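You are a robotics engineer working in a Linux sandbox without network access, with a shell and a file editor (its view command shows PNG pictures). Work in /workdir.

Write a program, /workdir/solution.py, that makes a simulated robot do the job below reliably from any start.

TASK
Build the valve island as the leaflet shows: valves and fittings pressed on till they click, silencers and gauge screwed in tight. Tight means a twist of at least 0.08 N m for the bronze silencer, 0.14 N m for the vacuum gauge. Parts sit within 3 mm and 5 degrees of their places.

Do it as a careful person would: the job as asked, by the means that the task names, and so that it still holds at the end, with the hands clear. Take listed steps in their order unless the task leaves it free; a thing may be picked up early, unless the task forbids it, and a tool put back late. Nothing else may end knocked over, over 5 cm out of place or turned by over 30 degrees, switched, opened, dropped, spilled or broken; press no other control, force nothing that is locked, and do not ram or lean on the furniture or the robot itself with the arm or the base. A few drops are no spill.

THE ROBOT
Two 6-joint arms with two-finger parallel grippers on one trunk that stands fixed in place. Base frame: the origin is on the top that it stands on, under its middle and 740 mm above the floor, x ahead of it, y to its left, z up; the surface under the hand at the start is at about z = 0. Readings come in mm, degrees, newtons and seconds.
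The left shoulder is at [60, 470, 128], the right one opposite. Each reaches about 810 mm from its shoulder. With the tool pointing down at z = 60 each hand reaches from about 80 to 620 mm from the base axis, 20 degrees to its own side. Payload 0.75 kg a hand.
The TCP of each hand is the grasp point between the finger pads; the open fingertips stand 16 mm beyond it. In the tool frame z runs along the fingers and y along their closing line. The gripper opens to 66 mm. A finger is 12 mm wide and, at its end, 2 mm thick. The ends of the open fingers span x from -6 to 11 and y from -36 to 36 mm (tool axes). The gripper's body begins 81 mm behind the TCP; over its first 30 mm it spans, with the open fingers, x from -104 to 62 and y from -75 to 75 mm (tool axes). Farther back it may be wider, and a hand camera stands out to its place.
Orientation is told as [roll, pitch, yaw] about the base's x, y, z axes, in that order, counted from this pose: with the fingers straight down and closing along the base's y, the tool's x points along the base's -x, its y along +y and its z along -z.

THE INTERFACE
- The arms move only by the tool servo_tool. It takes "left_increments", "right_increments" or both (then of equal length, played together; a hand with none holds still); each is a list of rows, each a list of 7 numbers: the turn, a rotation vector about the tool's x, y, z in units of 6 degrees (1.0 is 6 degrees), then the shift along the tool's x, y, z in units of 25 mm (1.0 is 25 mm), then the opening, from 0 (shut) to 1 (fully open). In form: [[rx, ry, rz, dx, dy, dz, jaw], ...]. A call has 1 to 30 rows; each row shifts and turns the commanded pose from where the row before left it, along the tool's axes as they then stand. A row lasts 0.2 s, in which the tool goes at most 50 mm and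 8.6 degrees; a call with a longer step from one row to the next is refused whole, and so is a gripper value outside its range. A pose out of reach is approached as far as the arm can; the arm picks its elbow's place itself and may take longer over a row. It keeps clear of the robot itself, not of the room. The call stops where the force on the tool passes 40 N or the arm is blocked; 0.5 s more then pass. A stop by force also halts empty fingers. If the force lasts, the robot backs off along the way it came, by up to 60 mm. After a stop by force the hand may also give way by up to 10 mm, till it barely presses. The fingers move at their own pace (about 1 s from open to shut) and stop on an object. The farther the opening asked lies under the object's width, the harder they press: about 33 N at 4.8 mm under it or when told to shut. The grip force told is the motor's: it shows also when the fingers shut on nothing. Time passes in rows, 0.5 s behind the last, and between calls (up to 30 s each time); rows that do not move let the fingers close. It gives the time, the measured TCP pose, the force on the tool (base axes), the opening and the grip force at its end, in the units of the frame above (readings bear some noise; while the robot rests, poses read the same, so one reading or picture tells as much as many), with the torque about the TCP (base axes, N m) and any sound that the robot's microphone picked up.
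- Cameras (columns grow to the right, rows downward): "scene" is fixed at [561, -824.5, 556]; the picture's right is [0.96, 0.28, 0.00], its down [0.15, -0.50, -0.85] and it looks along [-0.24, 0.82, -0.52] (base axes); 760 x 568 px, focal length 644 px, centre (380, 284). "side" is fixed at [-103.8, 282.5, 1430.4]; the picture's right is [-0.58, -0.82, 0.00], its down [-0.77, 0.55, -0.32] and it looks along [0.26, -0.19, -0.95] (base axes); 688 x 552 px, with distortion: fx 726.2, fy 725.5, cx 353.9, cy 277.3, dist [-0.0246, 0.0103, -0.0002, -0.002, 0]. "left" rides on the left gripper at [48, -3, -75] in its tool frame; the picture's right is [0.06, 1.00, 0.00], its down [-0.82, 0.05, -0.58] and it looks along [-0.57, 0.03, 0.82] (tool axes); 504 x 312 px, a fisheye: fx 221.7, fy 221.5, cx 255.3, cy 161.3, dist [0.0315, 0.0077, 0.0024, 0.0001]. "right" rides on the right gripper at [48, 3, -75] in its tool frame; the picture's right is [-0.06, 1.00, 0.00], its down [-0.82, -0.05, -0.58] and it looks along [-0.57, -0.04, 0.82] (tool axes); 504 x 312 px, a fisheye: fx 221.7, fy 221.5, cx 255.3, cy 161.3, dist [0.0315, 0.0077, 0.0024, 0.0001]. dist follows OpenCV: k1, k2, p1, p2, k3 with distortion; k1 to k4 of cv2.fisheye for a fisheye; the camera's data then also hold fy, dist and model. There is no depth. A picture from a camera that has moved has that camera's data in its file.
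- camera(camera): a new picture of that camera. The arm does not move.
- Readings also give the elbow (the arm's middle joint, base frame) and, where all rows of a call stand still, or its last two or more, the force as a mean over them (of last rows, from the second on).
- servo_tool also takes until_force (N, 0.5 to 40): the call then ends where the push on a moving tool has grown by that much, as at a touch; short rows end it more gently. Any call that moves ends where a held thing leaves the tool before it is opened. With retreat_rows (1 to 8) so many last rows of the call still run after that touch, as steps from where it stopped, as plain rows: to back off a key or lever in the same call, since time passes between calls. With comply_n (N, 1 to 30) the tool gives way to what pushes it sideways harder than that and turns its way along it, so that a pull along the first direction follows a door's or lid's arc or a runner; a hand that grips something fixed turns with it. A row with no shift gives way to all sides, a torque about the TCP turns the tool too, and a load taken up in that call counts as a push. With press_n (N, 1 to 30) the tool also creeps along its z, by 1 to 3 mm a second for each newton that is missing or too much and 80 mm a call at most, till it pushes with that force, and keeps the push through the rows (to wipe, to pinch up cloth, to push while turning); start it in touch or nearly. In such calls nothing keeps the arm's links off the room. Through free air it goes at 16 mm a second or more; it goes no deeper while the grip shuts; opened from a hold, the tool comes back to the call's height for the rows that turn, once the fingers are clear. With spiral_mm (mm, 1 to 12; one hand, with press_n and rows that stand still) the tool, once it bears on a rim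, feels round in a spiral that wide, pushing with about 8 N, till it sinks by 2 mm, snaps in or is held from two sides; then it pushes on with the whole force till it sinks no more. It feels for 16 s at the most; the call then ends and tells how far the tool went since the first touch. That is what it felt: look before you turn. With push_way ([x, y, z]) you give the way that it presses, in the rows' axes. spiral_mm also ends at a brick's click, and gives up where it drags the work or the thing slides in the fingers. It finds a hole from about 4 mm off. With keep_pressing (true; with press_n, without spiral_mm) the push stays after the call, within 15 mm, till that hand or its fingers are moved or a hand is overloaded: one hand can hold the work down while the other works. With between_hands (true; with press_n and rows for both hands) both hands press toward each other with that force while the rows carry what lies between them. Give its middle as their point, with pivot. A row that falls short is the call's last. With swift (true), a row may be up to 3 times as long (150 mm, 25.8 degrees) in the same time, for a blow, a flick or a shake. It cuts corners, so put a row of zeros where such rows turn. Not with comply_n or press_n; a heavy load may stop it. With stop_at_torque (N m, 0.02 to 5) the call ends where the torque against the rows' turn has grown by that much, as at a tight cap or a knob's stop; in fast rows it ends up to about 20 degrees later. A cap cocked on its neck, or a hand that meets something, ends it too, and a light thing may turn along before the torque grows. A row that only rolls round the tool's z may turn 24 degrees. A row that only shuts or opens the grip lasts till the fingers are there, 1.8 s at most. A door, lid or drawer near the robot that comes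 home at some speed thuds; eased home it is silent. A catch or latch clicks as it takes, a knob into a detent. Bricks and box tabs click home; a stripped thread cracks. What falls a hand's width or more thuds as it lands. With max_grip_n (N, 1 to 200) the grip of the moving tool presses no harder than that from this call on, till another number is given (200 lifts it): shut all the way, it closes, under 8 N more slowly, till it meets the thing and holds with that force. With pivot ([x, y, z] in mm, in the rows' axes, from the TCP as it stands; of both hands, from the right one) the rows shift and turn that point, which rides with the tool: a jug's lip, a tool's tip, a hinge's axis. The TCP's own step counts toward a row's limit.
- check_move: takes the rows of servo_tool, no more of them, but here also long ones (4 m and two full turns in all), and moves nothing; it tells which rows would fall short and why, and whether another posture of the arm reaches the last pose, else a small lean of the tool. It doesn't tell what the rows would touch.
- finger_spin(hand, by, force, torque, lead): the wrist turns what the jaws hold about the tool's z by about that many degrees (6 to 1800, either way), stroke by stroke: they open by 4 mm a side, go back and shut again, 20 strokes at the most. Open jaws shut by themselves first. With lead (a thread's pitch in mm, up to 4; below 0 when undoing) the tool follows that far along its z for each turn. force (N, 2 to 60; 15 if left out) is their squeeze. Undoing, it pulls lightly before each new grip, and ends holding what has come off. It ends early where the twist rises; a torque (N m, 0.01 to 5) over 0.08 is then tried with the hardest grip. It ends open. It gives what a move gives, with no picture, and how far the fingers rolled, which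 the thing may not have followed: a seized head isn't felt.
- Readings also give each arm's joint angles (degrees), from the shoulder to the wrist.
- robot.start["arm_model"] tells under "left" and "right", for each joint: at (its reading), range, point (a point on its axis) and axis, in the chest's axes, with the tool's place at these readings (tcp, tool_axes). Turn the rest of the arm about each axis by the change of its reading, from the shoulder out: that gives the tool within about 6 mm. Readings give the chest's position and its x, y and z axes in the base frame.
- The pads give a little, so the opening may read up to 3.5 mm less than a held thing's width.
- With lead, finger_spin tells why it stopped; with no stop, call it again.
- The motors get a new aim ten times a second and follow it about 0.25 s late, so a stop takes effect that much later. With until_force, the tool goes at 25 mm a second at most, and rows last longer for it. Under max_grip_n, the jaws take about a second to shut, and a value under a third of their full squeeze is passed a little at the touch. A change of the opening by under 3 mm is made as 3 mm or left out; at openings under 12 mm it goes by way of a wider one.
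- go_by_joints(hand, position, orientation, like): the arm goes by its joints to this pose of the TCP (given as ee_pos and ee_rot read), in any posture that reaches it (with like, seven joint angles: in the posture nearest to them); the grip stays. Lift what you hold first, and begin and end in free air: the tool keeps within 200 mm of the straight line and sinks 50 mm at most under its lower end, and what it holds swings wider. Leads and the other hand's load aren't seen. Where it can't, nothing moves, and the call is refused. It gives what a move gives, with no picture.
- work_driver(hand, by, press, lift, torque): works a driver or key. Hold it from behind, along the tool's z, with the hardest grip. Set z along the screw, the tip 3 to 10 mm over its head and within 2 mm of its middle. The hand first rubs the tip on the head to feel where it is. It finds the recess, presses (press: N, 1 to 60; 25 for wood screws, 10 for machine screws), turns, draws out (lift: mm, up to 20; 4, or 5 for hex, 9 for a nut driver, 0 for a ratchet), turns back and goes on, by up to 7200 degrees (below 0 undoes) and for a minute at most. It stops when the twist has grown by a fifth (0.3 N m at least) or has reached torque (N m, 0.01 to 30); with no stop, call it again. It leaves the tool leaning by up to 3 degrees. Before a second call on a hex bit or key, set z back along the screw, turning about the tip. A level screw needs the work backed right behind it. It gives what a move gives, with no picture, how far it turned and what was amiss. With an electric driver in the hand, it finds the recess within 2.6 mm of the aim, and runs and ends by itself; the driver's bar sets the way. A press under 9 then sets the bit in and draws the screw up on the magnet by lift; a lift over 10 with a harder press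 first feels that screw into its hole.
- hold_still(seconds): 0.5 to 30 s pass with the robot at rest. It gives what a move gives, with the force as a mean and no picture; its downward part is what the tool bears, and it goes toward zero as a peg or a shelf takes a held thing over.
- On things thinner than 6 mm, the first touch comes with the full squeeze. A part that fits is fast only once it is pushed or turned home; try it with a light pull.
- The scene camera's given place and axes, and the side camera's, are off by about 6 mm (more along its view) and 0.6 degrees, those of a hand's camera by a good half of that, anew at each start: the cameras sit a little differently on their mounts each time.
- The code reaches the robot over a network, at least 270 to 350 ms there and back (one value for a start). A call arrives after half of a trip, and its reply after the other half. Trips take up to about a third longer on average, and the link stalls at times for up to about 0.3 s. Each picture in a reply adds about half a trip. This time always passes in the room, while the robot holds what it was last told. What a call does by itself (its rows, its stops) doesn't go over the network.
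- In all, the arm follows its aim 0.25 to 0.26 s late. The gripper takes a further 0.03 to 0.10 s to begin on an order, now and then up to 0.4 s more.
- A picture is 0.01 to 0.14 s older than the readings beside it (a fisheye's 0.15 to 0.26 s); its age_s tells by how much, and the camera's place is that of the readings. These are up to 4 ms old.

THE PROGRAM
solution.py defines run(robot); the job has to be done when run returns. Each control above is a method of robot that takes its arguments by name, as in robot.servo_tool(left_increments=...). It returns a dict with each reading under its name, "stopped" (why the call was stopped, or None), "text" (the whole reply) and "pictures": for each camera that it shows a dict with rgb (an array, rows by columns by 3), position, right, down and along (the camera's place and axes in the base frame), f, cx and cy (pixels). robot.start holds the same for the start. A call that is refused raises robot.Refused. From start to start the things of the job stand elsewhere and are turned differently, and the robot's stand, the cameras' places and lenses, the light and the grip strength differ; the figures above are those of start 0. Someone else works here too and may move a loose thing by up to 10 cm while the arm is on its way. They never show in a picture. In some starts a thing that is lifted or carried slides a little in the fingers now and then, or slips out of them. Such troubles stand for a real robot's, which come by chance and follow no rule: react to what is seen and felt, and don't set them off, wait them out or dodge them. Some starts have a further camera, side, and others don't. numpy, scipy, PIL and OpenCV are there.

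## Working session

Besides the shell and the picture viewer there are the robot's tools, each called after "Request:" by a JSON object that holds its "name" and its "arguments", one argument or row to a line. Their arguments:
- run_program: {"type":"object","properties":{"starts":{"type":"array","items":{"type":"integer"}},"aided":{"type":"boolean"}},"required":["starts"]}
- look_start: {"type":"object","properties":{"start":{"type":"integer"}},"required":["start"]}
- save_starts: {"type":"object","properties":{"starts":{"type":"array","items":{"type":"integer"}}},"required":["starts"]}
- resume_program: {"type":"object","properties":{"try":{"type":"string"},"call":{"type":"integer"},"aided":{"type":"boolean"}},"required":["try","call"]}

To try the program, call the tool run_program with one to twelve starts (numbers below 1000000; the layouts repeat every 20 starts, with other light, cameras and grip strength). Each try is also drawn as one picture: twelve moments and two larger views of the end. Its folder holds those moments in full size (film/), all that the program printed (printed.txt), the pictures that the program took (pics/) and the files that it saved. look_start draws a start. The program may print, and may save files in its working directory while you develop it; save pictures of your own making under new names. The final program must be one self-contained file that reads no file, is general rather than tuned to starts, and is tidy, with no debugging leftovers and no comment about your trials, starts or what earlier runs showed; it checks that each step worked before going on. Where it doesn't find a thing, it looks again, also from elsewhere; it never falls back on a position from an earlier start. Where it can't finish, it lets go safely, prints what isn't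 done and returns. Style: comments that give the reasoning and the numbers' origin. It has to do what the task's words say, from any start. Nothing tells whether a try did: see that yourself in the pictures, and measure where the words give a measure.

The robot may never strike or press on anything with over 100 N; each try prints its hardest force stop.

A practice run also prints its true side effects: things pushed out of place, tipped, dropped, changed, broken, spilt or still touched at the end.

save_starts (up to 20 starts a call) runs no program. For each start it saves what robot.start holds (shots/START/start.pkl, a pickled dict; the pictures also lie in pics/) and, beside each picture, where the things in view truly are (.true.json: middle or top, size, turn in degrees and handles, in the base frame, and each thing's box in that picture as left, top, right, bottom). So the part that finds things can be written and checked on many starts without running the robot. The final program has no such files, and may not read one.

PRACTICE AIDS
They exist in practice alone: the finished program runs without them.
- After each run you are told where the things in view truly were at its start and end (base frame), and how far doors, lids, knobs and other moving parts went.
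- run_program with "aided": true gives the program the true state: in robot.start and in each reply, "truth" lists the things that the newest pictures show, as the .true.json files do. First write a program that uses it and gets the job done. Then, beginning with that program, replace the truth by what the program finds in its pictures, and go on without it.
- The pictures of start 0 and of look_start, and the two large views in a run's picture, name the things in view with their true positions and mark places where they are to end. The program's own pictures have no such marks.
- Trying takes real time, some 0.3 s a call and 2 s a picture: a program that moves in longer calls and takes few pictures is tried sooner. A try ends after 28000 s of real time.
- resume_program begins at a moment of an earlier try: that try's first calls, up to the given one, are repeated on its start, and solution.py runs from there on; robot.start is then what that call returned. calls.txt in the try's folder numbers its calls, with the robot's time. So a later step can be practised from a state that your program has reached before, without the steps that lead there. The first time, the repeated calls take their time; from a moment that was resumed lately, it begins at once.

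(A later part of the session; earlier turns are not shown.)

```bash
cd /workdir; wc -l src/*.py dev/*.py; cat build.sh; cat src/a_head.py src/b_arm.py
```

```text
    87 src/a_head.py
   233 src/b_arm.py
   179 src/c_model.py
   255 src/d_view.py
   144 src/e_room.py
   114 src/f_find.py
    64 src/g_kind.py
    94 src/h_plan.py
   137 src/i_look.py
    98 src/j_job.py
    19 dev/ba.py
     4 dev/cal.py
     4 dev/cal2.py
    25 dev/cam0.py
    29 dev/common.py
    44 dev/dbg.py
    27 dev/e1.py
    45 dev/e2.py
    36 dev/e3.py
    15 dev/e4.py
    32 dev/e5.py
    16 dev/e6.py
    32 dev/e7.py
    12 dev/e8.py
   110 dev/fit0.py
    25 dev/geo.py
    90 dev/kin0.py
  1405 dev/lib.py
    21 dev/man0.py
    11 dev/mont.py
    55 dev/off.py
  3462 total
#!/bin/bash
# usage: build.sh [dev files...]   (without dev files the lines marked #DBG are left out)
cd /workdir; cat src/*.py > dev/lib.py
if [ $# -gt 0 ]; then cat src/*.py "$@" > solution.py; else cat src/*.py | grep -v '#DBG' > solution.py; fi
python3 -c "import ast;ast.parse(open('solution.py').read())"
"""Builds the valve island with two arms."""
import cv2
import numpy as np
from scipy.ndimage import maximum_filter
from scipy.optimize import least_squares
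from scipy.spatial import ConvexHull
from scipy.spatial.transform import Rotation

cv2.setNumThreads(1)


class Trouble(Exception):
    """A step did not work out; the caller looks again and plans anew."""


# ---------------------------------------------------------------- poses (4 x 4, mm and degrees)

def shift(x=0.0, y=0.0, z=0.0):
    pose = np.eye(4)
    pose[:3, 3] = x, y, z
    return pose


def _turn(i, j, degrees):
    c, s = np.cos(np.radians(degrees)), np.sin(np.radians(degrees))
    pose = np.eye(4)
    pose[i, i], pose[i, j], pose[j, i], pose[j, j] = c, -s, s, c
    return pose


def rot_x(degrees):
    return _turn(1, 2, degrees)


def rot_y(degrees):
    return _turn(2, 0, degrees)


def rot_z(degrees):
    return _turn(0, 1, degrees)


def make_pose(axes, place):
    pose = np.eye(4)
    pose[:3, :3], pose[:3, 3] = axes, place
    return pose


def inverse(pose):
    return make_pose(pose[:3, :3].T, -pose[:3, :3].T @ pose[:3, 3])


def apply(pose, points):
    return np.asarray(points, float) @ pose[:3, :3].T + pose[:3, 3]


def from_vector(six):
    """Pose from a shift and a rotation vector."""
    return make_pose(Rotation.from_rotvec(six[3:], degrees=True).as_matrix(), six[:3])


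def to_vector(pose):
    return np.r_[pose[:3, 3], Rotation.from_matrix(pose[:3, :3]).as_rotvec(degrees=True)]


def turned(pose, degrees):
    """The pose turned on the spot, about the vertical."""
    return make_pose(rot_z(degrees)[:3, :3] @ pose[:3, :3], pose[:3, 3])


def between(a, b, share):
    return a @ from_vector(to_vector(inverse(a) @ b) * share)


def wrap(degrees):
    return (degrees + 180) % 360 - 180


def heading(vector):
    return np.degrees(np.arctan2(vector[1], vector[0]))


def unit(vector):
    return vector / (np.linalg.norm(vector, axis=-1, keepdims=True) + 1e-12)


FINGERS_DOWN = rot_y(180)       # the tool's pose that the readings' angles are counted from


# ---------------------------------------------------------------- the arms

# Link lengths and joint ranges as robot.start["arm_model"] gives them. Its third joint is fixed and left out.
UPPER_ARM = np.array([59.55, 0.0, 300.0])
FOREARM, WRIST_TO_TCP = 300.0, 199.7
JOINT_LOW = np.array([-175.0, -104, 2, -175, -105, -175])
JOINT_HIGH = np.array([175.0, 70, 178, 175, 126, 175])
SIGN = {"left": -1, "right": 1}         # the left arm counts its waist and its two rolls the other way round
FULL_GAP = 66.0
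FINGERTIP = np.array([3.4, 0.0, 15.3])      # in the tool's frame: the tips lie a little to the camera's side of the TCP


def shoulder_of(side):
    return np.array([60.0, -470.0 * SIGN[side], 128.0])


def links(side, q):
    """The frames of the upper arm (at the shoulder), the forearm (at the elbow), the wrist and the tool."""
    s = SIGN[side]
    upper = shift(*shoulder_of(side)) @ rot_z(s * q[0]) @ rot_y(q[1])
    fore = upper @ shift(*UPPER_ARM) @ rot_y(q[2])
    wrist = fore @ shift(z=FOREARM) @ rot_z(s * q[3])
    return upper, fore, wrist, wrist @ rot_y(q[4]) @ rot_z(s * q[5]) @ shift(z=WRIST_TO_TCP)


def forward(side, q):
    return links(side, q)[3]


def jacobian(side, q):
    """Columns: the TCP's shift (mm) and the tool's turn (degrees) for a degree of each joint."""
    upper, fore, wrist, tool = links(side, q)
    s = SIGN[side]
    axes = np.array([[0, 0, s], upper[:3, 1], fore[:3, 1], s * wrist[:3, 2], wrist[:3, 1], s * tool[:3, 2]])
    points = np.array([f[:3, 3] for f in (upper, upper, fore, wrist, wrist, wrist)])
    return np.vstack([np.radians(np.cross(axes, tool[:3, 3] - points)).T, axes.T])


def backward(side, tools):
    """Joint angles (elbow up, wrist not flipped) for one tool pose or a stack of them; NaN where out of reach."""
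    s = SIGN[side]
    wrist = tools[..., :3, 3] - WRIST_TO_TCP * tools[..., :3, 2] - shoulder_of(side)
    waist = np.arctan2(wrist[..., 1], wrist[..., 0])
    upper, crook = np.linalg.norm(UPPER_ARM), np.arctan2(UPPER_ARM[0], UPPER_ARM[2])
    cos_bend = ((wrist ** 2).sum(-1) - upper ** 2 - FOREARM ** 2) / (2 * upper * FOREARM)
    bend = np.arccos(np.where(np.abs(cos_bend) < 1, cos_bend, np.nan))
    lean = (np.arctan2(np.hypot(wrist[..., 0], wrist[..., 1]), wrist[..., 2])
            - np.arctan2(FOREARM * np.sin(bend), upper + FOREARM * cos_bend))
    cw, sw, cp, sp = np.cos(waist), np.sin(waist), np.cos(lean + bend), np.sin(lean + bend)
    fore = np.stack([np.stack(row, -1) for row in
                     ((cw * cp, sw * cp, -sp), (-sw, cw, 0 * cw), (cw * sp, sw * sp, cp))], -2)
    m = fore @ tools[..., :3, :3]
    return np.degrees(np.stack([s * waist, lean - crook, bend + crook, s * np.arctan2(m[..., 1, 2], m[..., 0, 2]),
                                np.arccos(np.clip(m[..., 2, 2], -1, 1)),
                                s * np.arctan2(m[..., 2, 1], -m[..., 2, 0])], -1))


class Arm:
    """One arm. It keeps three things apart: the command, the motors' readings and the true joint angles.

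    The true angles are the readings plus six offsets, which calibrate() finds. The readings trail the command by
    the sag and the friction of each joint; moves add that trail to the command beforehand.
    """

    def __init__(self, robot, side):
        self.robot, self.side = robot, side
        self.offset = np.zeros(6)
        self.take(robot.start)
        self.jaw = min(1.0, (self.gap + 0.5) / FULL_GAP)
        self.command = self.q.copy()
        self.way = np.zeros(6)                  # the way each joint went last
        picture = robot.start["pictures"][side]
        axes = Rotation.from_matrix(np.array([picture["right"], picture["down"], picture["along"]]).T).as_matrix()
        self.told_mount = inverse(self.tool) @ make_pose(axes, picture["position"])
        self.mount = self.finger_mount = self.told_mount        # the camera in the tool's frame

    def take(self, reply):
        """Notes a reply's readings. The joint angles come rounded to 0.1 degrees, so the pose refines them."""
        self.reply = reply
        rough = np.delete(reply[self.side + "_joint angles"], 2)
        turn = Rotation.from_euler("xyz", reply[self.side + "_ee_rot"], degrees=True).as_matrix()
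        tool = forward(self.side, rough)
        miss = np.r_[reply[self.side + "_ee_pos"] - tool[:3, 3],
                     Rotation.from_matrix(turn @ FINGERS_DOWN[:3, :3] @ tool[:3, :3].T).as_rotvec(degrees=True)]
        weight = np.array([1, 1, 1, 3, 3, 3.0])
        rows = np.vstack([jacobian(self.side, rough) * weight[:, None], 3 * np.eye(6)])
        self.q = rough + np.linalg.lstsq(rows, np.r_[miss * weight, np.zeros(6)], rcond=None)[0]
        self.gap = reply[self.side + "_finger_gap"]
        self.force = np.array(reply[self.side + "_contact_force"])

    @property
    def tool(self):
        return forward(self.side, self.q + self.offset)

    def joints_for(self, tools):
        return backward(self.side, tools) - self.offset

    def trail(self, q, way):
        """Reading minus command for joints that come to rest after going the given ways (+1, -1).

        The numbers are a fit to a hundred free moves. Only the shoulder's depend on the posture, by the torque
        (N m) with which the arm's weight loads it.
        """
        upper, fore, wrist, tool = links(self.side, q)
        out = unit(np.cross(upper[:3, 1], [0, 0, 1.0]))
        elbow, hand, tcp = ((f[:3, 3] - upper[:3, 3]) @ out / 1000 for f in (fore, wrist, tool))
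        load = 9.81 * (0.78 * elbow + 0.92 * hand + 0.36 * tcp)
        rising = np.array([-0.17, -0.25 + 0.07 * load, -0.2, -0.25, -0.25, -0.28])
        falling = np.array([0.17, 0.8 + 0.215 * load, 1.05, 0.25, 0.35, 0.28])
        return np.where(way > 0, rising, np.where(way < 0, falling, (rising + falling) / 2))

    def call(self, control, **arguments):
        self.take(getattr(self.robot, control)(**arguments))
        return self.reply

    def play(self, commands, rest=0, **options):
        """Sends joint commands as rows, one or more to each, and tells whether all of them were carried out."""
        rows, q = [], self.command
        for goal in commands:
            parts = 1
            while True:
                tools = [forward(self.side, q + (goal - q) * i / parts) for i in range(parts + 1)]
                steps = np.array([to_vector(inverse(a) @ b) for a, b in zip(tools, tools[1:])])
                # A row may go 50 mm and 8.6 degrees.
                if np.linalg.norm(steps[:, :3], axis=1).max() < 48 and np.linalg.norm(steps[:, 3:], axis=1).max() < 8.4:
                    break
                parts += 1
            rows += [[*(step[3:] / 6), *(step[:3] / 25), self.jaw] for step in steps]
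            q = goal
        rows += [[0, 0, 0, 0, 0, 0, self.jaw]] * rest
        self.command = q
        for first in range(0, len(rows), 30):
            chunk = [[float(v) for v in row] for row in rows[first:first + 30]]
            reply = self.call("servo_tool", **{self.side + "_increments": chunk}, **options)
            if reply["stopped"] or "out of reach" in reply["text"]:
                self.lose_track()
                return False
        return True

    def lose_track(self):
        """After a stop the robot has set the command anew, near to where the arm stands."""
        self.command, self.way = self.q.copy(), np.zeros(6)

    def follow(self, path, rest=0, **options):
        """Takes the readings along a path of joint angles, a row to each."""
        commands, q, way = [], self.q, self.way.copy()
        held = self.q - self.command
        for goal in path:
            going = np.abs(goal - q) > 0.02
            turning_back = going & (np.sign(goal - q) != way)
            way = np.where(going, np.sign(goal - q), way)
            held = np.where(going, self.trail(goal, way), held)
            if not commands and turning_back.any() and len(path) > 1:
                commands.append(q - held)       # takes up the friction first, so that all joints set off together
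            commands.append(goal - held)
            q = goal
        start, done = self.q, self.play(commands, rest, **options)
        if done:
            self.way = way
        return done

    def glide(self, tool, step=6.0, **options):
        """Takes the tool to a pose in a straight line, by step mm a row."""
        start = self.tool
        gap = to_vector(inverse(start) @ tool)
        count = int(np.ceil(max(np.linalg.norm(gap[:3]) / step, np.linalg.norm(gap[3:]) / min(step, 6.0), 1)))
        path = self.joints_for(np.array([between(start, tool, (i + 1) / count) for i in range(count)]))
        if not np.isfinite(path).all() or np.abs(np.diff(np.vstack([self.q, path]), axis=0)).max() > 40:
            raise Trouble("a straight move is out of reach")
        return self.follow(path, **options)

    def swing(self, goals, **options):
        """Goes through the given joint angles, straight in joint space, at up to 40 mm and 7.5 degrees a row."""
        path, q = [], self.q
        for goal in goals:
            tools = [forward(self.side, q + (goal - q) * i / 8) for i in range(9)]
            steps = np.array([to_vector(inverse(a) @ b) for a, b in zip(tools, tools[1:])])
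            count = int(np.ceil(8 * max(np.linalg.norm(steps[:, :3], axis=1).max() / 40,
                                        np.linalg.norm(steps[:, 3:], axis=1).max() / 7.5, 0.1)))
            path += [q + (goal - q) * (i + 1) / count for i in range(count)]
            q = goal
        return self.follow(path, **options)

    def nudge(self, step, force=0.0, rest=0):
        """Shifts the command by step (mm, base frame) at 3 mm a row, and has it push down with force newtons more.

        The joints are springs. Just lowering the command would push sideways too, so each joint is wound up by the
        torque that the push needs of it. Their stiffness (N m a radian) was measured against the bench.
        """
        slopes = jacobian(self.side, self.q + self.offset)
        turn = np.linalg.solve(slopes, np.r_[step, 0, 0, 0])
        self.way = np.where(np.abs(turn) > 0.02, np.sign(turn), self.way)
        turn += np.degrees(-force * np.degrees(slopes[2]) / 1000 / [230, 230, 230, 120, 120, 120])
        rows = int(max(np.linalg.norm(step) / 3, abs(force) / 4)) + 1
        return self.play([self.command + turn * (i + 1) / rows for i in range(rows)], rest)

    def funnel(self, tool, way, point=FINGERTIP, length=12.0):
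        """Brings a point of the tool exactly to its place, coming along way from about length mm off.

        A joint that turns back must first cross its friction, which makes corrections on the spot futile. So the hand
        comes in by ever smaller steps, each aimed anew, on a slant that keeps the waist turning one way.
        """
        goal = apply(tool, point)
        across = unit(np.cross([0, 0, 1.0], goal - shoulder_of(self.side))) * SIGN[self.side] * (self.way[0] or 1)
        slant = -way * length - across * length / 4
        tools = np.array([shift(*slant * share) @ tool for share in (1.4, 1.4, 1.2, 1.0)])
        if not np.isfinite(self.joints_for(tools)).all() or not self.follow(self.joints_for(tools)):
            raise Trouble("the arm can't come near")
        for share in (0.65, 0.35, 0.15, 0.0):
            print("      funnel", apply(self.tool, point) - goal, end="")  #DBG
            if not self.nudge(goal + slant * share - apply(self.tool, point)):
                raise Trouble("the arm was stopped")
        print(" ->", apply(self.tool, point) - goal, to_vector(inverse(tool) @ self.tool)[3:])  #DBG
        return apply(self.tool, point) - goal

    def set_gap(self, gap, rows=1, **options):
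        self.jaw = float(np.clip(gap / FULL_GAP, 0, 1))
        self.play([], rows, **options)

    def resync(self):
        """Sets the command to a known pose without moving the arm much; contact calls leave it unknown."""
        goal = self.q - self.trail(self.q, 0.5 * self.way)
        tool = forward(self.side, goal)
        angles = Rotation.from_matrix((tool @ FINGERS_DOWN)[:3, :3]).as_euler("xyz", degrees=True)
        self.call("go_by_joints", hand=self.side, position=tool[:3, 3].tolist(), orientation=angles.tolist(),
                  like=np.insert(goal, 2, 0).tolist())
        self.command = goal

    def look(self):
        picture = self.robot.camera(camera=self.side)["pictures"][self.side]
        return View(picture, self)
```

```bash
cd /workdir; cat src/c_model.py src/d_view.py
```

```text
# ---------------------------------------------------------------- shapes

class Solid:
    """A convex prism along z, with the colour that it has in pictures. A round one shows no upright creases."""

    def __init__(self, outline, low, high, colour, is_round=False):
        self.outline, self.low, self.high = np.array(outline, float), low, high
        self.flat = high - low < 0.1        # a mere mark on a face: it looks up, or down if it lies at or under z = 0
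        self.colour, self.is_round = colour, is_round
        along = unit(np.roll(self.outline, -1, 0) - self.outline)
        sides = np.c_[along[:, 1], -along[:, 0], np.zeros(len(along))]
        self.normals = np.vstack([sides, [0, 0, 1], [0, 0, -1]])
        self.depths = np.r_[(sides[:, :2] * self.outline).sum(1), high, -low]
        self.corners = np.array([(x, y, z) for z in (low, high) for x, y in self.outline])

    def edge_samples(self, spacing):
        """Rows of: point, tangent, the normals of the two faces that meet there, and whether it is a crease."""
        rows, count = [], len(self.outline)
        for i, corner in enumerate(self.outline):
            following = self.outline[(i + 1) % count]
            edges = [((*corner, self.high), (*following, self.high), count, True),
                     ((*corner, self.low), (*following, self.low), count + 1, True),
                     ((*corner, self.low), (*corner, self.high), (i - 1) % count, not self.is_round)]
            for start, end, other, crease in ([edges[self.high <= 0]] if self.flat else edges):
                start, end = np.array(start), np.array(end)
                n = max(1, round(np.linalg.norm(end - start) / spacing))
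                rows += [np.r_[start + (end - start) * (k + 0.5) / n, unit(end - start), self.normals[i],
                               self.normals[other], crease] for k in range(n)]
        return np.array(rows)


def box(x0, x1, y0, y1, low, high, colour):
    return Solid([(x0, y0), (x1, y0), (x1, y1), (x0, y1)], low, high, colour)


def rod(radius, low, high, colour, x=0.0, y=0.0, sides=20):
    angles = np.arange(sides) * 2 * np.pi / sides
    return Solid(np.c_[x + radius * np.cos(angles), y + radius * np.sin(angles)], low, high, colour, sides > 8)


def mark(radius, z, x=0.0, y=0.0, colour="hole"):
    return rod(radius, z - 0.01, z, colour, x, y, 14 if radius < 8 else 32)


def rounded_plate(half_x, half_y, radius, thickness, colour):
    angles = np.radians([90 * quarter + step for quarter in range(4) for step in (0, 30, 60, 90)])
    middles = np.repeat([(1, 1), (-1, 1), (-1, -1), (1, -1)], 4, 0) * [half_x - radius, half_y - radius]
    return Solid(middles + radius * np.c_[np.cos(angles), np.sin(angles)], 0, thickness, colour, True)


class Shape:
    """Solids in one frame, with points on their edges to be found in pictures."""

    def __init__(self, solids, spacing=1.5):
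        self.solids = solids
        samples = [s.edge_samples(max(spacing, np.ptp(s.outline, axis=0).max() / 50)) for s in solids]
        self.owner = np.concatenate([np.full(len(rows), i) for i, rows in enumerate(samples)])
        rows = np.vstack(samples)
        self.points, self.tangents, self.face_a, self.face_b = (rows[:, i:i + 3] for i in (0, 3, 6, 9))
        self.crease = rows[:, 12] > 0
        self.flat = np.array([s.flat for s in solids])[self.owner]

    def inside(self, points, margin):
        """For each solid, which points lie within margin of it."""
        return np.array([(points @ s.normals.T - s.depths).max(1) < margin for s in self.solids])

    def patches(self, count):
        """About count like patches of the surface: their middles, normals, colours and area."""
        random, found = np.random.default_rng(0), []
        bodies = [s for s in self.solids if not s.flat]
        for solid in bodies:
            hull = ConvexHull(solid.corners)
            corners = solid.corners[hull.simplices]
            areas = np.linalg.norm(np.cross(corners[:, 1] - corners[:, 0], corners[:, 2] - corners[:, 0]), axis=1)
            pick = random.choice(len(areas), int(hull.area), p=areas / areas.sum())     # one to a square millimetre
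            points = (random.dirichlet([1, 1, 1], len(pick))[..., None] * corners[pick]).sum(1)
            normals, colours = hull.equations[pick, :3], np.full(len(pick), solid.colour, object)
            for other, covered in zip(self.solids, self.inside(points + 0.1 * normals, 0.0) | self.inside(points, 0.02)
                                      & np.array([[s.flat] for s in self.solids])):
                colours[covered] = other.colour if other.flat else None
            found += [row for row in zip(points, normals, colours) if row[2]]
        points, normals, colours = (np.array(column) for column in zip(*found))
        chosen, apart = [], np.full(len(points), np.inf)
        while len(chosen) < count:
            chosen.append(apart.argmax())
            apart = np.minimum(apart, np.linalg.norm(points + 2 * normals - (points + 2 * normals)[chosen[-1]], axis=1))
        nearest = np.linalg.norm((points + 2 * normals)[:, None] - (points + 2 * normals)[chosen], axis=2).argmin(1)
        return points[chosen], normals[chosen], colours[chosen], np.bincount(nearest, minlength=count)

    def hides(self, points, eye, owner=None):
        """Which points lie behind one of the solids (other than their own) as seen from eye."""
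        hidden = np.zeros(len(points), bool)
        for i, solid in enumerate(self.solids):
            if not solid.flat:
                rate = (eye - points) @ solid.normals.T + 1e-9
                cross = (solid.depths - 0.15 - points @ solid.normals.T) / rate
                inside = (np.where(rate < 0, cross, 0).max(1).clip(0) < np.where(rate > 0, cross, 1).min(1).clip(None, 1))
                hidden |= inside if owner is None else inside & (owner != i)
        return hidden

    def seen_from(self, eye):
        """The indices of the edge points that show from eye, and whether each lies on its solid's outline."""
        a, b = (((eye - self.points) * face).sum(1) > 0 for face in (self.face_a, self.face_b))
        shown = np.flatnonzero(np.where(self.flat, b, (a != b) | (a & b & self.crease)))
        shown = shown[~self.hides(self.points[shown], eye, self.owner[shown])]
        return shown, (a != b)[shown] | self.flat[shown]


# The manifold block, measured in pictures from all sides. Its x runs along it toward the robot's right, its y away
# from the robot, and z = 0 is the bench.
BLOCK_TOP = 35.0
STATIONS = (-66.0, -22.0, 22.0, 66.0)
FITTING_ROW, THICK_ROW, THIN_ROW = -36.0, 2.0, 34.0
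SILENCER_PORTS, GAUGE_PORT = ((-122.0, 28.0), (-122.0, -28.0)), (122.0, 0.0)
BLOCK = Shape([box(-159.4, 159.4, -64.7, 64.7, 2.8, 7.3, "plate"), box(-145, 145, -55, 55, 7.3, BLOCK_TOP, "metal")]
              + [rod(4.15, BLOCK_TOP, 48.8, "brass", x, THICK_ROW, 14) for x in STATIONS]
              + [rod(2.8, BLOCK_TOP, 48.8, "brass", x, THIN_ROW, 12) for x in STATIONS]
              + [mark(4.3, BLOCK_TOP, x, FITTING_ROW) for x in STATIONS]
              + [mark(5.1, BLOCK_TOP, x, y) for x, y in (*SILENCER_PORTS, GAUGE_PORT)], 2.0)

# The parts, measured in close views. Each has z up as it is fitted, and its origin in the face that it is seated on.
SEAL = Shape([rounded_plate(12, 28, 4.4, 3.7, "seal")] + [mark(5.15, z, 0, y) for y in (-16, 16) for z in (0, 3.7)])
VALVE = Shape([box(-10.8, 10.8, -27.9, 27.9, 0, 30, "white"), box(-10.5, 10.5, 2.8, 27.6, 30, 53.5, "black"),
               rod(3.4, 30, 32.3, "blue", 0, -16, 10), mark(5.8, 0, 0, -16), mark(3.8, 0, 0, 16)])
FITTING = Shape([rod(3.75, -9.3, 0, "brass"), rod(7.9, 0, 17, "metal"), rod(7, 17, 20.8, "blue"), mark(3, 20.8)], 1.2)
SILENCER = Shape([rod(4.3, -7.8, 0, "brass"), rod(11.5, 0, 8, "brass", sides=6), rod(9.5, 8, 37.2, "bronze")])
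GAUGE = Shape([rod(4.3, -7.8, 0, "brass"), rod(8.05, 0, 13.8, "brass", sides=6), rod(20.7, 13.8, 34, "black", sides=36),
               mark(18.8, 34, colour="white")])


def tray(radius, bore, places):
    """A kit's tray with its row of sockets, in a frame that is turned like the block's."""
    return Shape([box(-119.5, 119.5, -129.5, 129.5, 0, 8, "tray")]
                 + [solid for x in places for solid in (rod(radius, 8, 21.5, "tray", x, -50), mark(bore, 21.5, x, -50))], 3.0)


TRAYS = {"left": tray(8, 4.6, (-84, -28, 28, 84)), "right": tray(9.3, 5.6, (-75, -10, 70))}


# The leaflet's board, with its origin in the middle of its lower edge. It leans back to 60 degrees.
LEAFLET = Shape([box(-211.5, 211.5, 0, 302, 0.01, 0.02, "white")], 6.0)
LEAFLET_LEAN = shift(z=4) @ rot_z(-90) @ rot_x(60)


def slabs(*sections):
    """The corners of a body that is given by rectangles (z, x0, x1, y0, y1)."""
    return np.array([(x, y, z) for z, x0, x1, y0, y1 in sections for x in (x0, x1) for y in (y0, y1)], float)


def skin(corners, spacing):
    """Points about spacing apart all over the convex hull of some corners."""
    points = [corners]
    for a, b, c in corners[ConvexHull(corners).simplices]:
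        n = int(2 * max(np.linalg.norm(b - a), np.linalg.norm(c - a), np.linalg.norm(c - b)) / spacing) + 1
        i, j = np.tril_indices(n + 1)
        points.append(a + np.outer(n - i, b - a) / n + np.outer(j, c - a) / n)
    points = np.vstack(points)
    return np.vstack([corners, points[np.unique(np.round(points / spacing), axis=0, return_index=True)[1]]])


# The gripper in the tool's frame, measured with the hand cameras. A finger's y counts from half the opening; the
# fingers are wedges that meet at their tips.
FINGER = [slabs((15.5, -1.7, 8.6, 0, 2), (-20, -15, 15.5, 3.7, 19), (-37, -21.5, 18.5, 5.4, 26)),
          slabs((-37, -21.5, 19, 5.4, 26), (-43, -23.5, 25.5, 6, 28.5), (-50, -25, 27, 6.7, 28.5), (-58, -25, 23, 7.5, 29)),
          slabs((-57, -25, 19, 7.5, 29), (-80, -25, 19, 7.5, 40))]
FINGER_EDGES = (((7.0, 0.08, 15.2), (-0.2, 0.08, 15.4), 8), ((-2.6, 0.33, 13.0), (-24.1, 6.3, -45.5), 24),
                ((8.5, 2.95, 13.1), (15.15, 17.75, -20.5), 20))       # from, to, number of points
HAND = [slabs((-78, -33, 27, -73, 73), (-105, -33, 27, -73, 73)),                                   # rail
        slabs((-68, 52, 54, -12, 12), (-80, 27, 63, -12, 12), (-93, 27, 50, -12, 12)),              # camera
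        slabs((-94, -105, -103, -22, 22), (-116, -115, -35, -22, 22), (-136, -80, -35, -22, 22)),   # bracket
        slabs((-100, -42, 20, -25, 25), (-140, -42, 42, -42, 42), (-228, -36, 36, -36, 36))]        # wrist
FINGER_SKIN = np.vstack([skin(corners, spacing) for corners, spacing in zip(FINGER, (4, 6, 8))])
HAND_SKIN = np.vstack([skin(corners, spacing) for corners, spacing in zip(HAND, (10, 8, 10, 18))])


def both_fingers(points, gap):
    return [(points + [0, gap / 2, 0]) * [1, side, 1] for side in (-1, 1)]


# ---------------------------------------------------------------- pictures

def sample(image, pixels):
    """The image at pixels of any shape, interpolated."""
    flat = np.asarray(pixels, np.float32).reshape(-1, 2)
    padded = np.pad(flat, ((0, -len(flat) % 1024 + (0 if len(flat) else 1024)), (0, 0))).reshape(-1, 1024, 2)
    values = cv2.remap(image, padded, None, cv2.INTER_LINEAR, borderMode=cv2.BORDER_REPLICATE)
    return values.reshape(-1, *image.shape[2:])[:len(flat)].reshape(*np.shape(pixels)[:-1], *image.shape[2:])


class View:
    """A hand camera's picture with the pose that it was taken from."""

    def __init__(self, picture, arm):
        self.arm, self.q, self.gap = arm, arm.q.copy(), arm.gap
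        self.rgb = picture["rgb"]
        self.focal, self.centre = np.array([picture["f"], picture["fy"]]), np.array([picture["cx"], picture["cy"]])
        self.dist = picture["dist"]
        self.image = cv2.GaussianBlur(self.rgb.astype(np.float32), (0, 0), 0.7)
        self.update()

    def update(self):
        """Works out the camera's pose, and where the fingers show, from the arm's newest calibration."""
        self.tool = forward(self.arm.side, self.q + self.arm.offset)
        self.camera, self.layers = self.tool @ self.arm.mount, None
        rows, columns = np.indices(self.rgb.shape[:2])
        # The fisheye's image circle fades out beyond 246 px.
        self.inside = np.hypot(columns - self.centre[0], rows - self.centre[1]) < 246
        self.inside[[0, 1, -2, -1]] = False
        fingers = np.zeros(self.rgb.shape[:2], np.uint8)
        for part in FINGER:
            for corners in both_fingers(part, self.gap):
                self.paint(fingers, apply(self.tool, corners), 1)
        self.free = (self.inside & (cv2.dilate(fingers, np.ones((5, 5))) == 0)).astype(np.float32)

    def paint(self, canvas, corners, value):
        """Fills in where a convex body shows."""
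        local = apply(inverse(self.camera), corners)
        local[:, 2] = np.maximum(local[:, 2], 2)
        rim = local[cv2.convexHull(np.float32(local[:, :2] / local[:, 2:]), returnPoints=False)[:, 0]]
        rim = rim[:, None] + (np.roll(rim, -1, 0) - rim)[:, None] * np.arange(0, 1, 0.125)[:, None]
        cv2.fillPoly(canvas, [np.int32(self.pixels(rim.reshape(-1, 3)) * 8)], value, shift=3)

    def bend(self, angle):
        square = angle * angle
        return 1 + square * (self.dist[0] + square * (self.dist[1] + square * (self.dist[2] + square * self.dist[3])))

    def pixels(self, points):
        """Where points given in the camera's frame show."""
        radius = np.hypot(points[..., 0], points[..., 1]) + 1e-9
        angle = np.arctan2(radius, points[..., 2])
        return points[..., :2] * (angle * self.bend(np.minimum(angle, 1.4)) / radius)[..., None] * self.focal + self.centre

    def project(self, points):
        return self.pixels(apply(inverse(self.camera), points))

    def rays(self, pixels):
        """The directions in the base frame that pixels look along."""
        flat = (np.asarray(pixels, float) - self.centre) / self.focal
        radius = np.linalg.norm(flat, axis=-1) + 1e-9
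        angle = radius
        for _ in range(6):
            angle = radius / self.bend(angle)
        rays = np.concatenate([flat * (np.sin(angle) / radius)[..., None], np.cos(angle)[..., None]], -1)
        return rays @ self.camera[:3, :3].T

    def is_free(self, pixels):
        return sample(self.free, pixels) > 0.99

    def outline(self, shape, pose, blockers=()):
        """The shape's edge points that can be seen: their indices, pixels and unit normals in the picture."""
        local = inverse(self.camera) @ pose
        shown, outer = shape.seen_from(inverse(local)[:3, 3])
        points = shape.points[shown]
        pixels = self.pixels(apply(local, points))
        along = unit(self.pixels(apply(local, points + 0.5 * shape.tangents[shown])) - pixels)
        keep = self.is_free(pixels)
        for other, other_pose in blockers:
            keep &= ~other.hides(apply(inverse(other_pose) @ pose, points), apply(inverse(other_pose), self.camera[:3, 3]))
        return shown[keep], pixels[keep], np.c_[-along[:, 1], along[:, 0]][keep], outer[keep]

    def find_edges(self, pixels, normals, reach):
        """For each pixel the offset of the likeliest edge along its normal, and a weight from the edge's strength."""
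        steps = np.arange(-reach - 1, reach + 1.01, 0.5)
        line = pixels[:, None] + steps[:, None] * normals[:, None]
        across = np.c_[-normals[:, 1], normals[:, 0]][:, None]
        colours = sum(sample(self.image, line + k * across) for k in (-1, 0, 1)) / 3
        # Grain grows with the root of the brightness, so edges are weighed against that.
        slope = np.linalg.norm(colours[:, 2:] - colours[:, :-2], axis=2) * 10 / np.sqrt(colours.mean(2)[:, 1:-1] + 20)
        before, here, after = slope[:, :-2], slope[:, 1:-1], slope[:, 2:]
        steps = steps[2:-2]
        merit = np.where((here >= after) & (here > before), np.minimum(here, 25 + 0.1 * here), 0)
        merit *= np.exp(-0.5 * (steps / (0.7 * reach)) ** 2)
        best = merit.argmax(1)
        a, b, c = (values[np.arange(len(pixels)), best] for values in (before, here, after))
        offset = steps[best] + 0.5 * np.clip(0.5 * (a - c) / np.minimum(a - 2 * b + c, -1e-6), -1, 1)
        return offset, np.where(merit.max(1) > 0, np.clip((b - 3) / 12, 0, 1), 0)


def fit_edges(views, shape, pose, spread, reaches=(6, 4, 3, 2, 1.5), about=np.eye(4), blockers=(), prior=None):
    """Moves a shape till its edges lie on those of the pictures.

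    spread is how far the pose may stray from prior (or from where it starts), along and round the axes of about,
    which is a pose in the shape's frame. Returns the pose, the share of the edge points that were found within a
    pixel, and the pose's covariance.
    """
    back = inverse(about)
    pose, prior = pose @ about, (pose if prior is None else prior) @ about
    stiffness = np.diag(2 / np.array(spread, float) ** 2)
    for reach in reaches:
        found = []
        for view in views:
            shown, pixels, normals, _ = view.outline(shape, pose @ back, blockers)
            if len(shown) >= 8:
                offset, weight = view.find_edges(pixels, normals, reach)
                found.append((view, apply(back, shape.points[shown]), normals, (pixels * normals).sum(1) + offset, weight))
        if not found:
            return pose @ back, 0.0, np.eye(6) * 1e4

        def misses(pose):
            return np.concatenate([goal - (view.project(apply(pose, points)) * normals).sum(1)
                                   for view, points, normals, goal, _ in found])

        weight = np.concatenate([entry[4] for entry in found])
        miss = misses(pose)
        slopes = np.stack([(miss - misses(pose @ nudge)) / 0.01 for nudge in NUDGES], 1)
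        for _ in range(3):
            trust = weight / (1 + (miss / (0.25 * reach + 0.1)) ** 2)
            pose = pose @ from_vector(np.linalg.solve(
                slopes.T @ (slopes * trust[:, None]) + stiffness,
                slopes.T @ (trust * miss) - stiffness @ to_vector(inverse(prior) @ pose)))
            miss = misses(pose)
    # Edges are found to 0.3 px, but neighbouring points err alike, so each counts as if it erred by a whole pixel.
    return (pose @ back, float((weight * (np.abs(miss) < 1)).mean()),
            np.linalg.inv(slopes.T @ (slopes * trust[:, None]) + 1e-4 * np.eye(6)))


NUDGES = [from_vector(0.01 * row) for row in np.eye(6)]


def edge_maps(view):
    """For eight directions, how strongly a picture changes that way near each pixel."""
    slope_x, slope_y = (cv2.Sobel(view.image, -1, *order) / 8 for order in ((1, 0), (0, 1)))
    level = np.sqrt(view.image.mean(2) + 20) / 10
    maps = np.stack([cv2.GaussianBlur(np.minimum(np.linalg.norm(slope_x * np.cos(a) + slope_y * np.sin(a), axis=2) / level, 8)
                                      * view.free, (0, 0), 2.2) for a in np.arange(8) * np.pi / 8])
    return maps - 0.6 * maps.mean(0)        # clutter has edges every way, and so scores little


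def sweep(views, shape, pose, spans, spread, blockers=()):
    """Finds a big thing that stands on the bench, within spans (x, y and turn) of pose. Returns what fit_edges does.

    All places are tried in steps of 5 mm and 2 degrees, and the five where most edges show are fitted.
    """
    xs, ys, turns = (np.arange(-span, span + 0.1, step) for span, step in zip(spans, (5, 5, 2)))
    places = np.stack(np.meshgrid(xs, ys, 0, indexing="ij"), -1).reshape(-1, 3)
    scores = np.zeros((len(turns), len(places)))
    for view in views:
        maps, to_camera = edge_maps(view), inverse(view.camera)
        moves = np.float32(places @ to_camera[:3, :3].T)[:, None]
        for row, turn in zip(scores, turns):
            local = to_camera @ turned(pose, turn)
            shown = shape.seen_from(inverse(local)[:3, 3])[0]
            shown = shown[::len(shown) // 150 + 1]
            points = apply(local, shape.points[shown])
            along = view.pixels(points + shape.tangents[shown] @ local[:3, :3].T) - view.pixels(points)
            way = np.round(np.arctan2(along[:, 0], -along[:, 1]) / np.pi * 8).astype(int) % 8
            pixels = (view.pixels(np.float32(points) + moves) + 0.5).astype(int)
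            row += maps[way, pixels[..., 1].clip(0, maps.shape[1] - 1), pixels[..., 0].clip(0, maps.shape[2] - 1)].sum(1)
    scores = scores.reshape(len(turns), len(xs), len(ys))
    peaks = np.argwhere(scores == maximum_filter(scores, 3))
    return max((fit_edges(views, shape, shift(xs[i], ys[j]) @ turned(pose, turns[k]), spread, (7, 6, 5, 4, 3, 2, 2, 1.5),
                          blockers=blockers) for k, i, j in peaks[np.argsort(-scores[tuple(peaks.T)])[:5]]),
               key=lambda fit: fit[1])


def find_mount(views):
    """The camera's pose in the tool's frame, from where the fingers' dark edges show in an arm's pictures."""
    told = views[0].arm.told_mount
    points = np.vstack([np.linspace(start, end, count) for start, end, count in FINGER_EDGES])
    ahead = points + np.vstack([np.tile(unit(np.subtract(end, start)), (count, 1)) for start, end, count in FINGER_EDGES])
    outward = np.tile(np.repeat([-1, -1, 1], [count for _, _, count in FINGER_EDGES]), 2) * np.repeat([1, -1], len(points))

    def edges(view, x):
        here, there = (view.pixels(apply(inverse(told @ from_vector(x)), np.vstack(both_fingers(p, view.gap))))
                       for p in (points, ahead))
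        return here, unit(there - here)[:, ::-1] * [-1, 1] * outward[:, None]

    def contrast(x):
        pairs = [(view, *edges(view, x)) for view in views[:3]]
        return sum(np.minimum(sample(view.image, pixels + 2 * normals) - sample(view.image, pixels - 2 * normals), 40).sum()
                   for view, pixels, normals in pairs)

    grid = [np.r_[dx, dy, dz, 0, 0, 0] for dx in np.arange(-6, 7) for dy in np.arange(-6, 7, 1.5) for dz in (-4, 0, 4)]
    x = max(grid, key=contrast)
    for reach in (6, 4, 3, 2, 1.5):
        found = []
        for view in views:
            pixels, normals = edges(view, x)
            offset, weight = view.find_edges(pixels, normals, reach)
            found.append((view, normals, (pixels * normals).sum(1) + offset, weight * (pixels[:, 1] < 305)))
        x = least_squares(lambda x: np.concatenate(
            [weight * (goal - (edges(view, x)[0] * normals).sum(1)) for view, normals, goal, weight in found]
            + [x / [20, 20, 20, 0.4, 0.4, 0.4]]), x, loss="cauchy", f_scale=0.2 * reach, xtol=1e-4).x
    return told @ from_vector(x)


def calibrate(arms, sightings, block):
    """Finds each arm's joint offsets and camera mount, and the block's place, from sightings of the block.

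    sightings has for each view the block's pose in its camera's frame and that pose's covariance. The block lies level
    on the bench, which ties all to the base frame. Returns the block's pose and each sighting's miss in standard
    deviations.
    """
    def unpack(x):
        return ({arm: (x[12 * i:12 * i + 6], arm.told_mount @ from_vector(x[12 * i + 6:12 * i + 12]))
                 for i, arm in enumerate(arms)}, shift(x[-3], x[-2]) @ rot_z(x[-1]))

    # On top of a sighting's own error comes that of the readings, some 0.3 mm and 0.06 degrees at the block.
    scales = [np.linalg.inv(np.linalg.cholesky(covariance + np.diag([0.3] * 3 + [0.06] * 3) ** 2))
              for _, covariance in sightings.values()]

    def misses(x):
        state, place = unpack(x)
        return np.array([scale @ to_vector(inverse(forward(view.arm.side, view.q + state[view.arm][0])
                                                   @ state[view.arm][1] @ seen) @ place)
                         for (view, (seen, _)), scale in zip(sightings.items(), scales)])

    def finger_misses(x):
        state, _ = unpack(x)
        return np.concatenate([to_vector(shift(*-FINGERTIP) @ state[arm][1] @ inverse(arm.finger_mount) @ shift(*FINGERTIP))
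                               / [0.3, 0.15, 0.5, 0.3, 0.6, 0.3] for arm in arms])

    spread = np.tile([1.5, 1, 1, 3, 3, 3, 4, 4, 4, 0.35, 0.35, 0.35], len(arms))
    start = np.concatenate([np.r_[arm.offset, to_vector(inverse(arm.told_mount) @ arm.mount)] for arm in arms]
                           + [block[:2, 3], [heading(block[:3, 0])]])
    x = least_squares(lambda x: np.r_[misses(x).ravel(), finger_misses(x), x[:-3] / spread], start, loss="soft_l1",
                      f_scale=2.0, xtol=1e-5, ftol=1e-4).x
    state, place = unpack(x)
    for arm in arms:
        arm.offset, arm.mount = state[arm]
    return place, np.sqrt((misses(x) ** 2).mean(1))


def camera_at(arm, target, distance, bearing, dip, roll=0.0):
    """The tool pose whose camera looks at target from distance, toward a bearing and dip degrees below level.

    With no roll the camera is on the near side of the fingers.
    """
    along = (rot_z(bearing) @ rot_y(dip))[:3, 0]
    right = rot_z(bearing)[:3, 1]
    camera = make_pose(np.array([right, np.cross(along, right), along]).T, np.asarray(target) - distance * along)
    return camera @ rot_z(roll) @ inverse(arm.mount)
```

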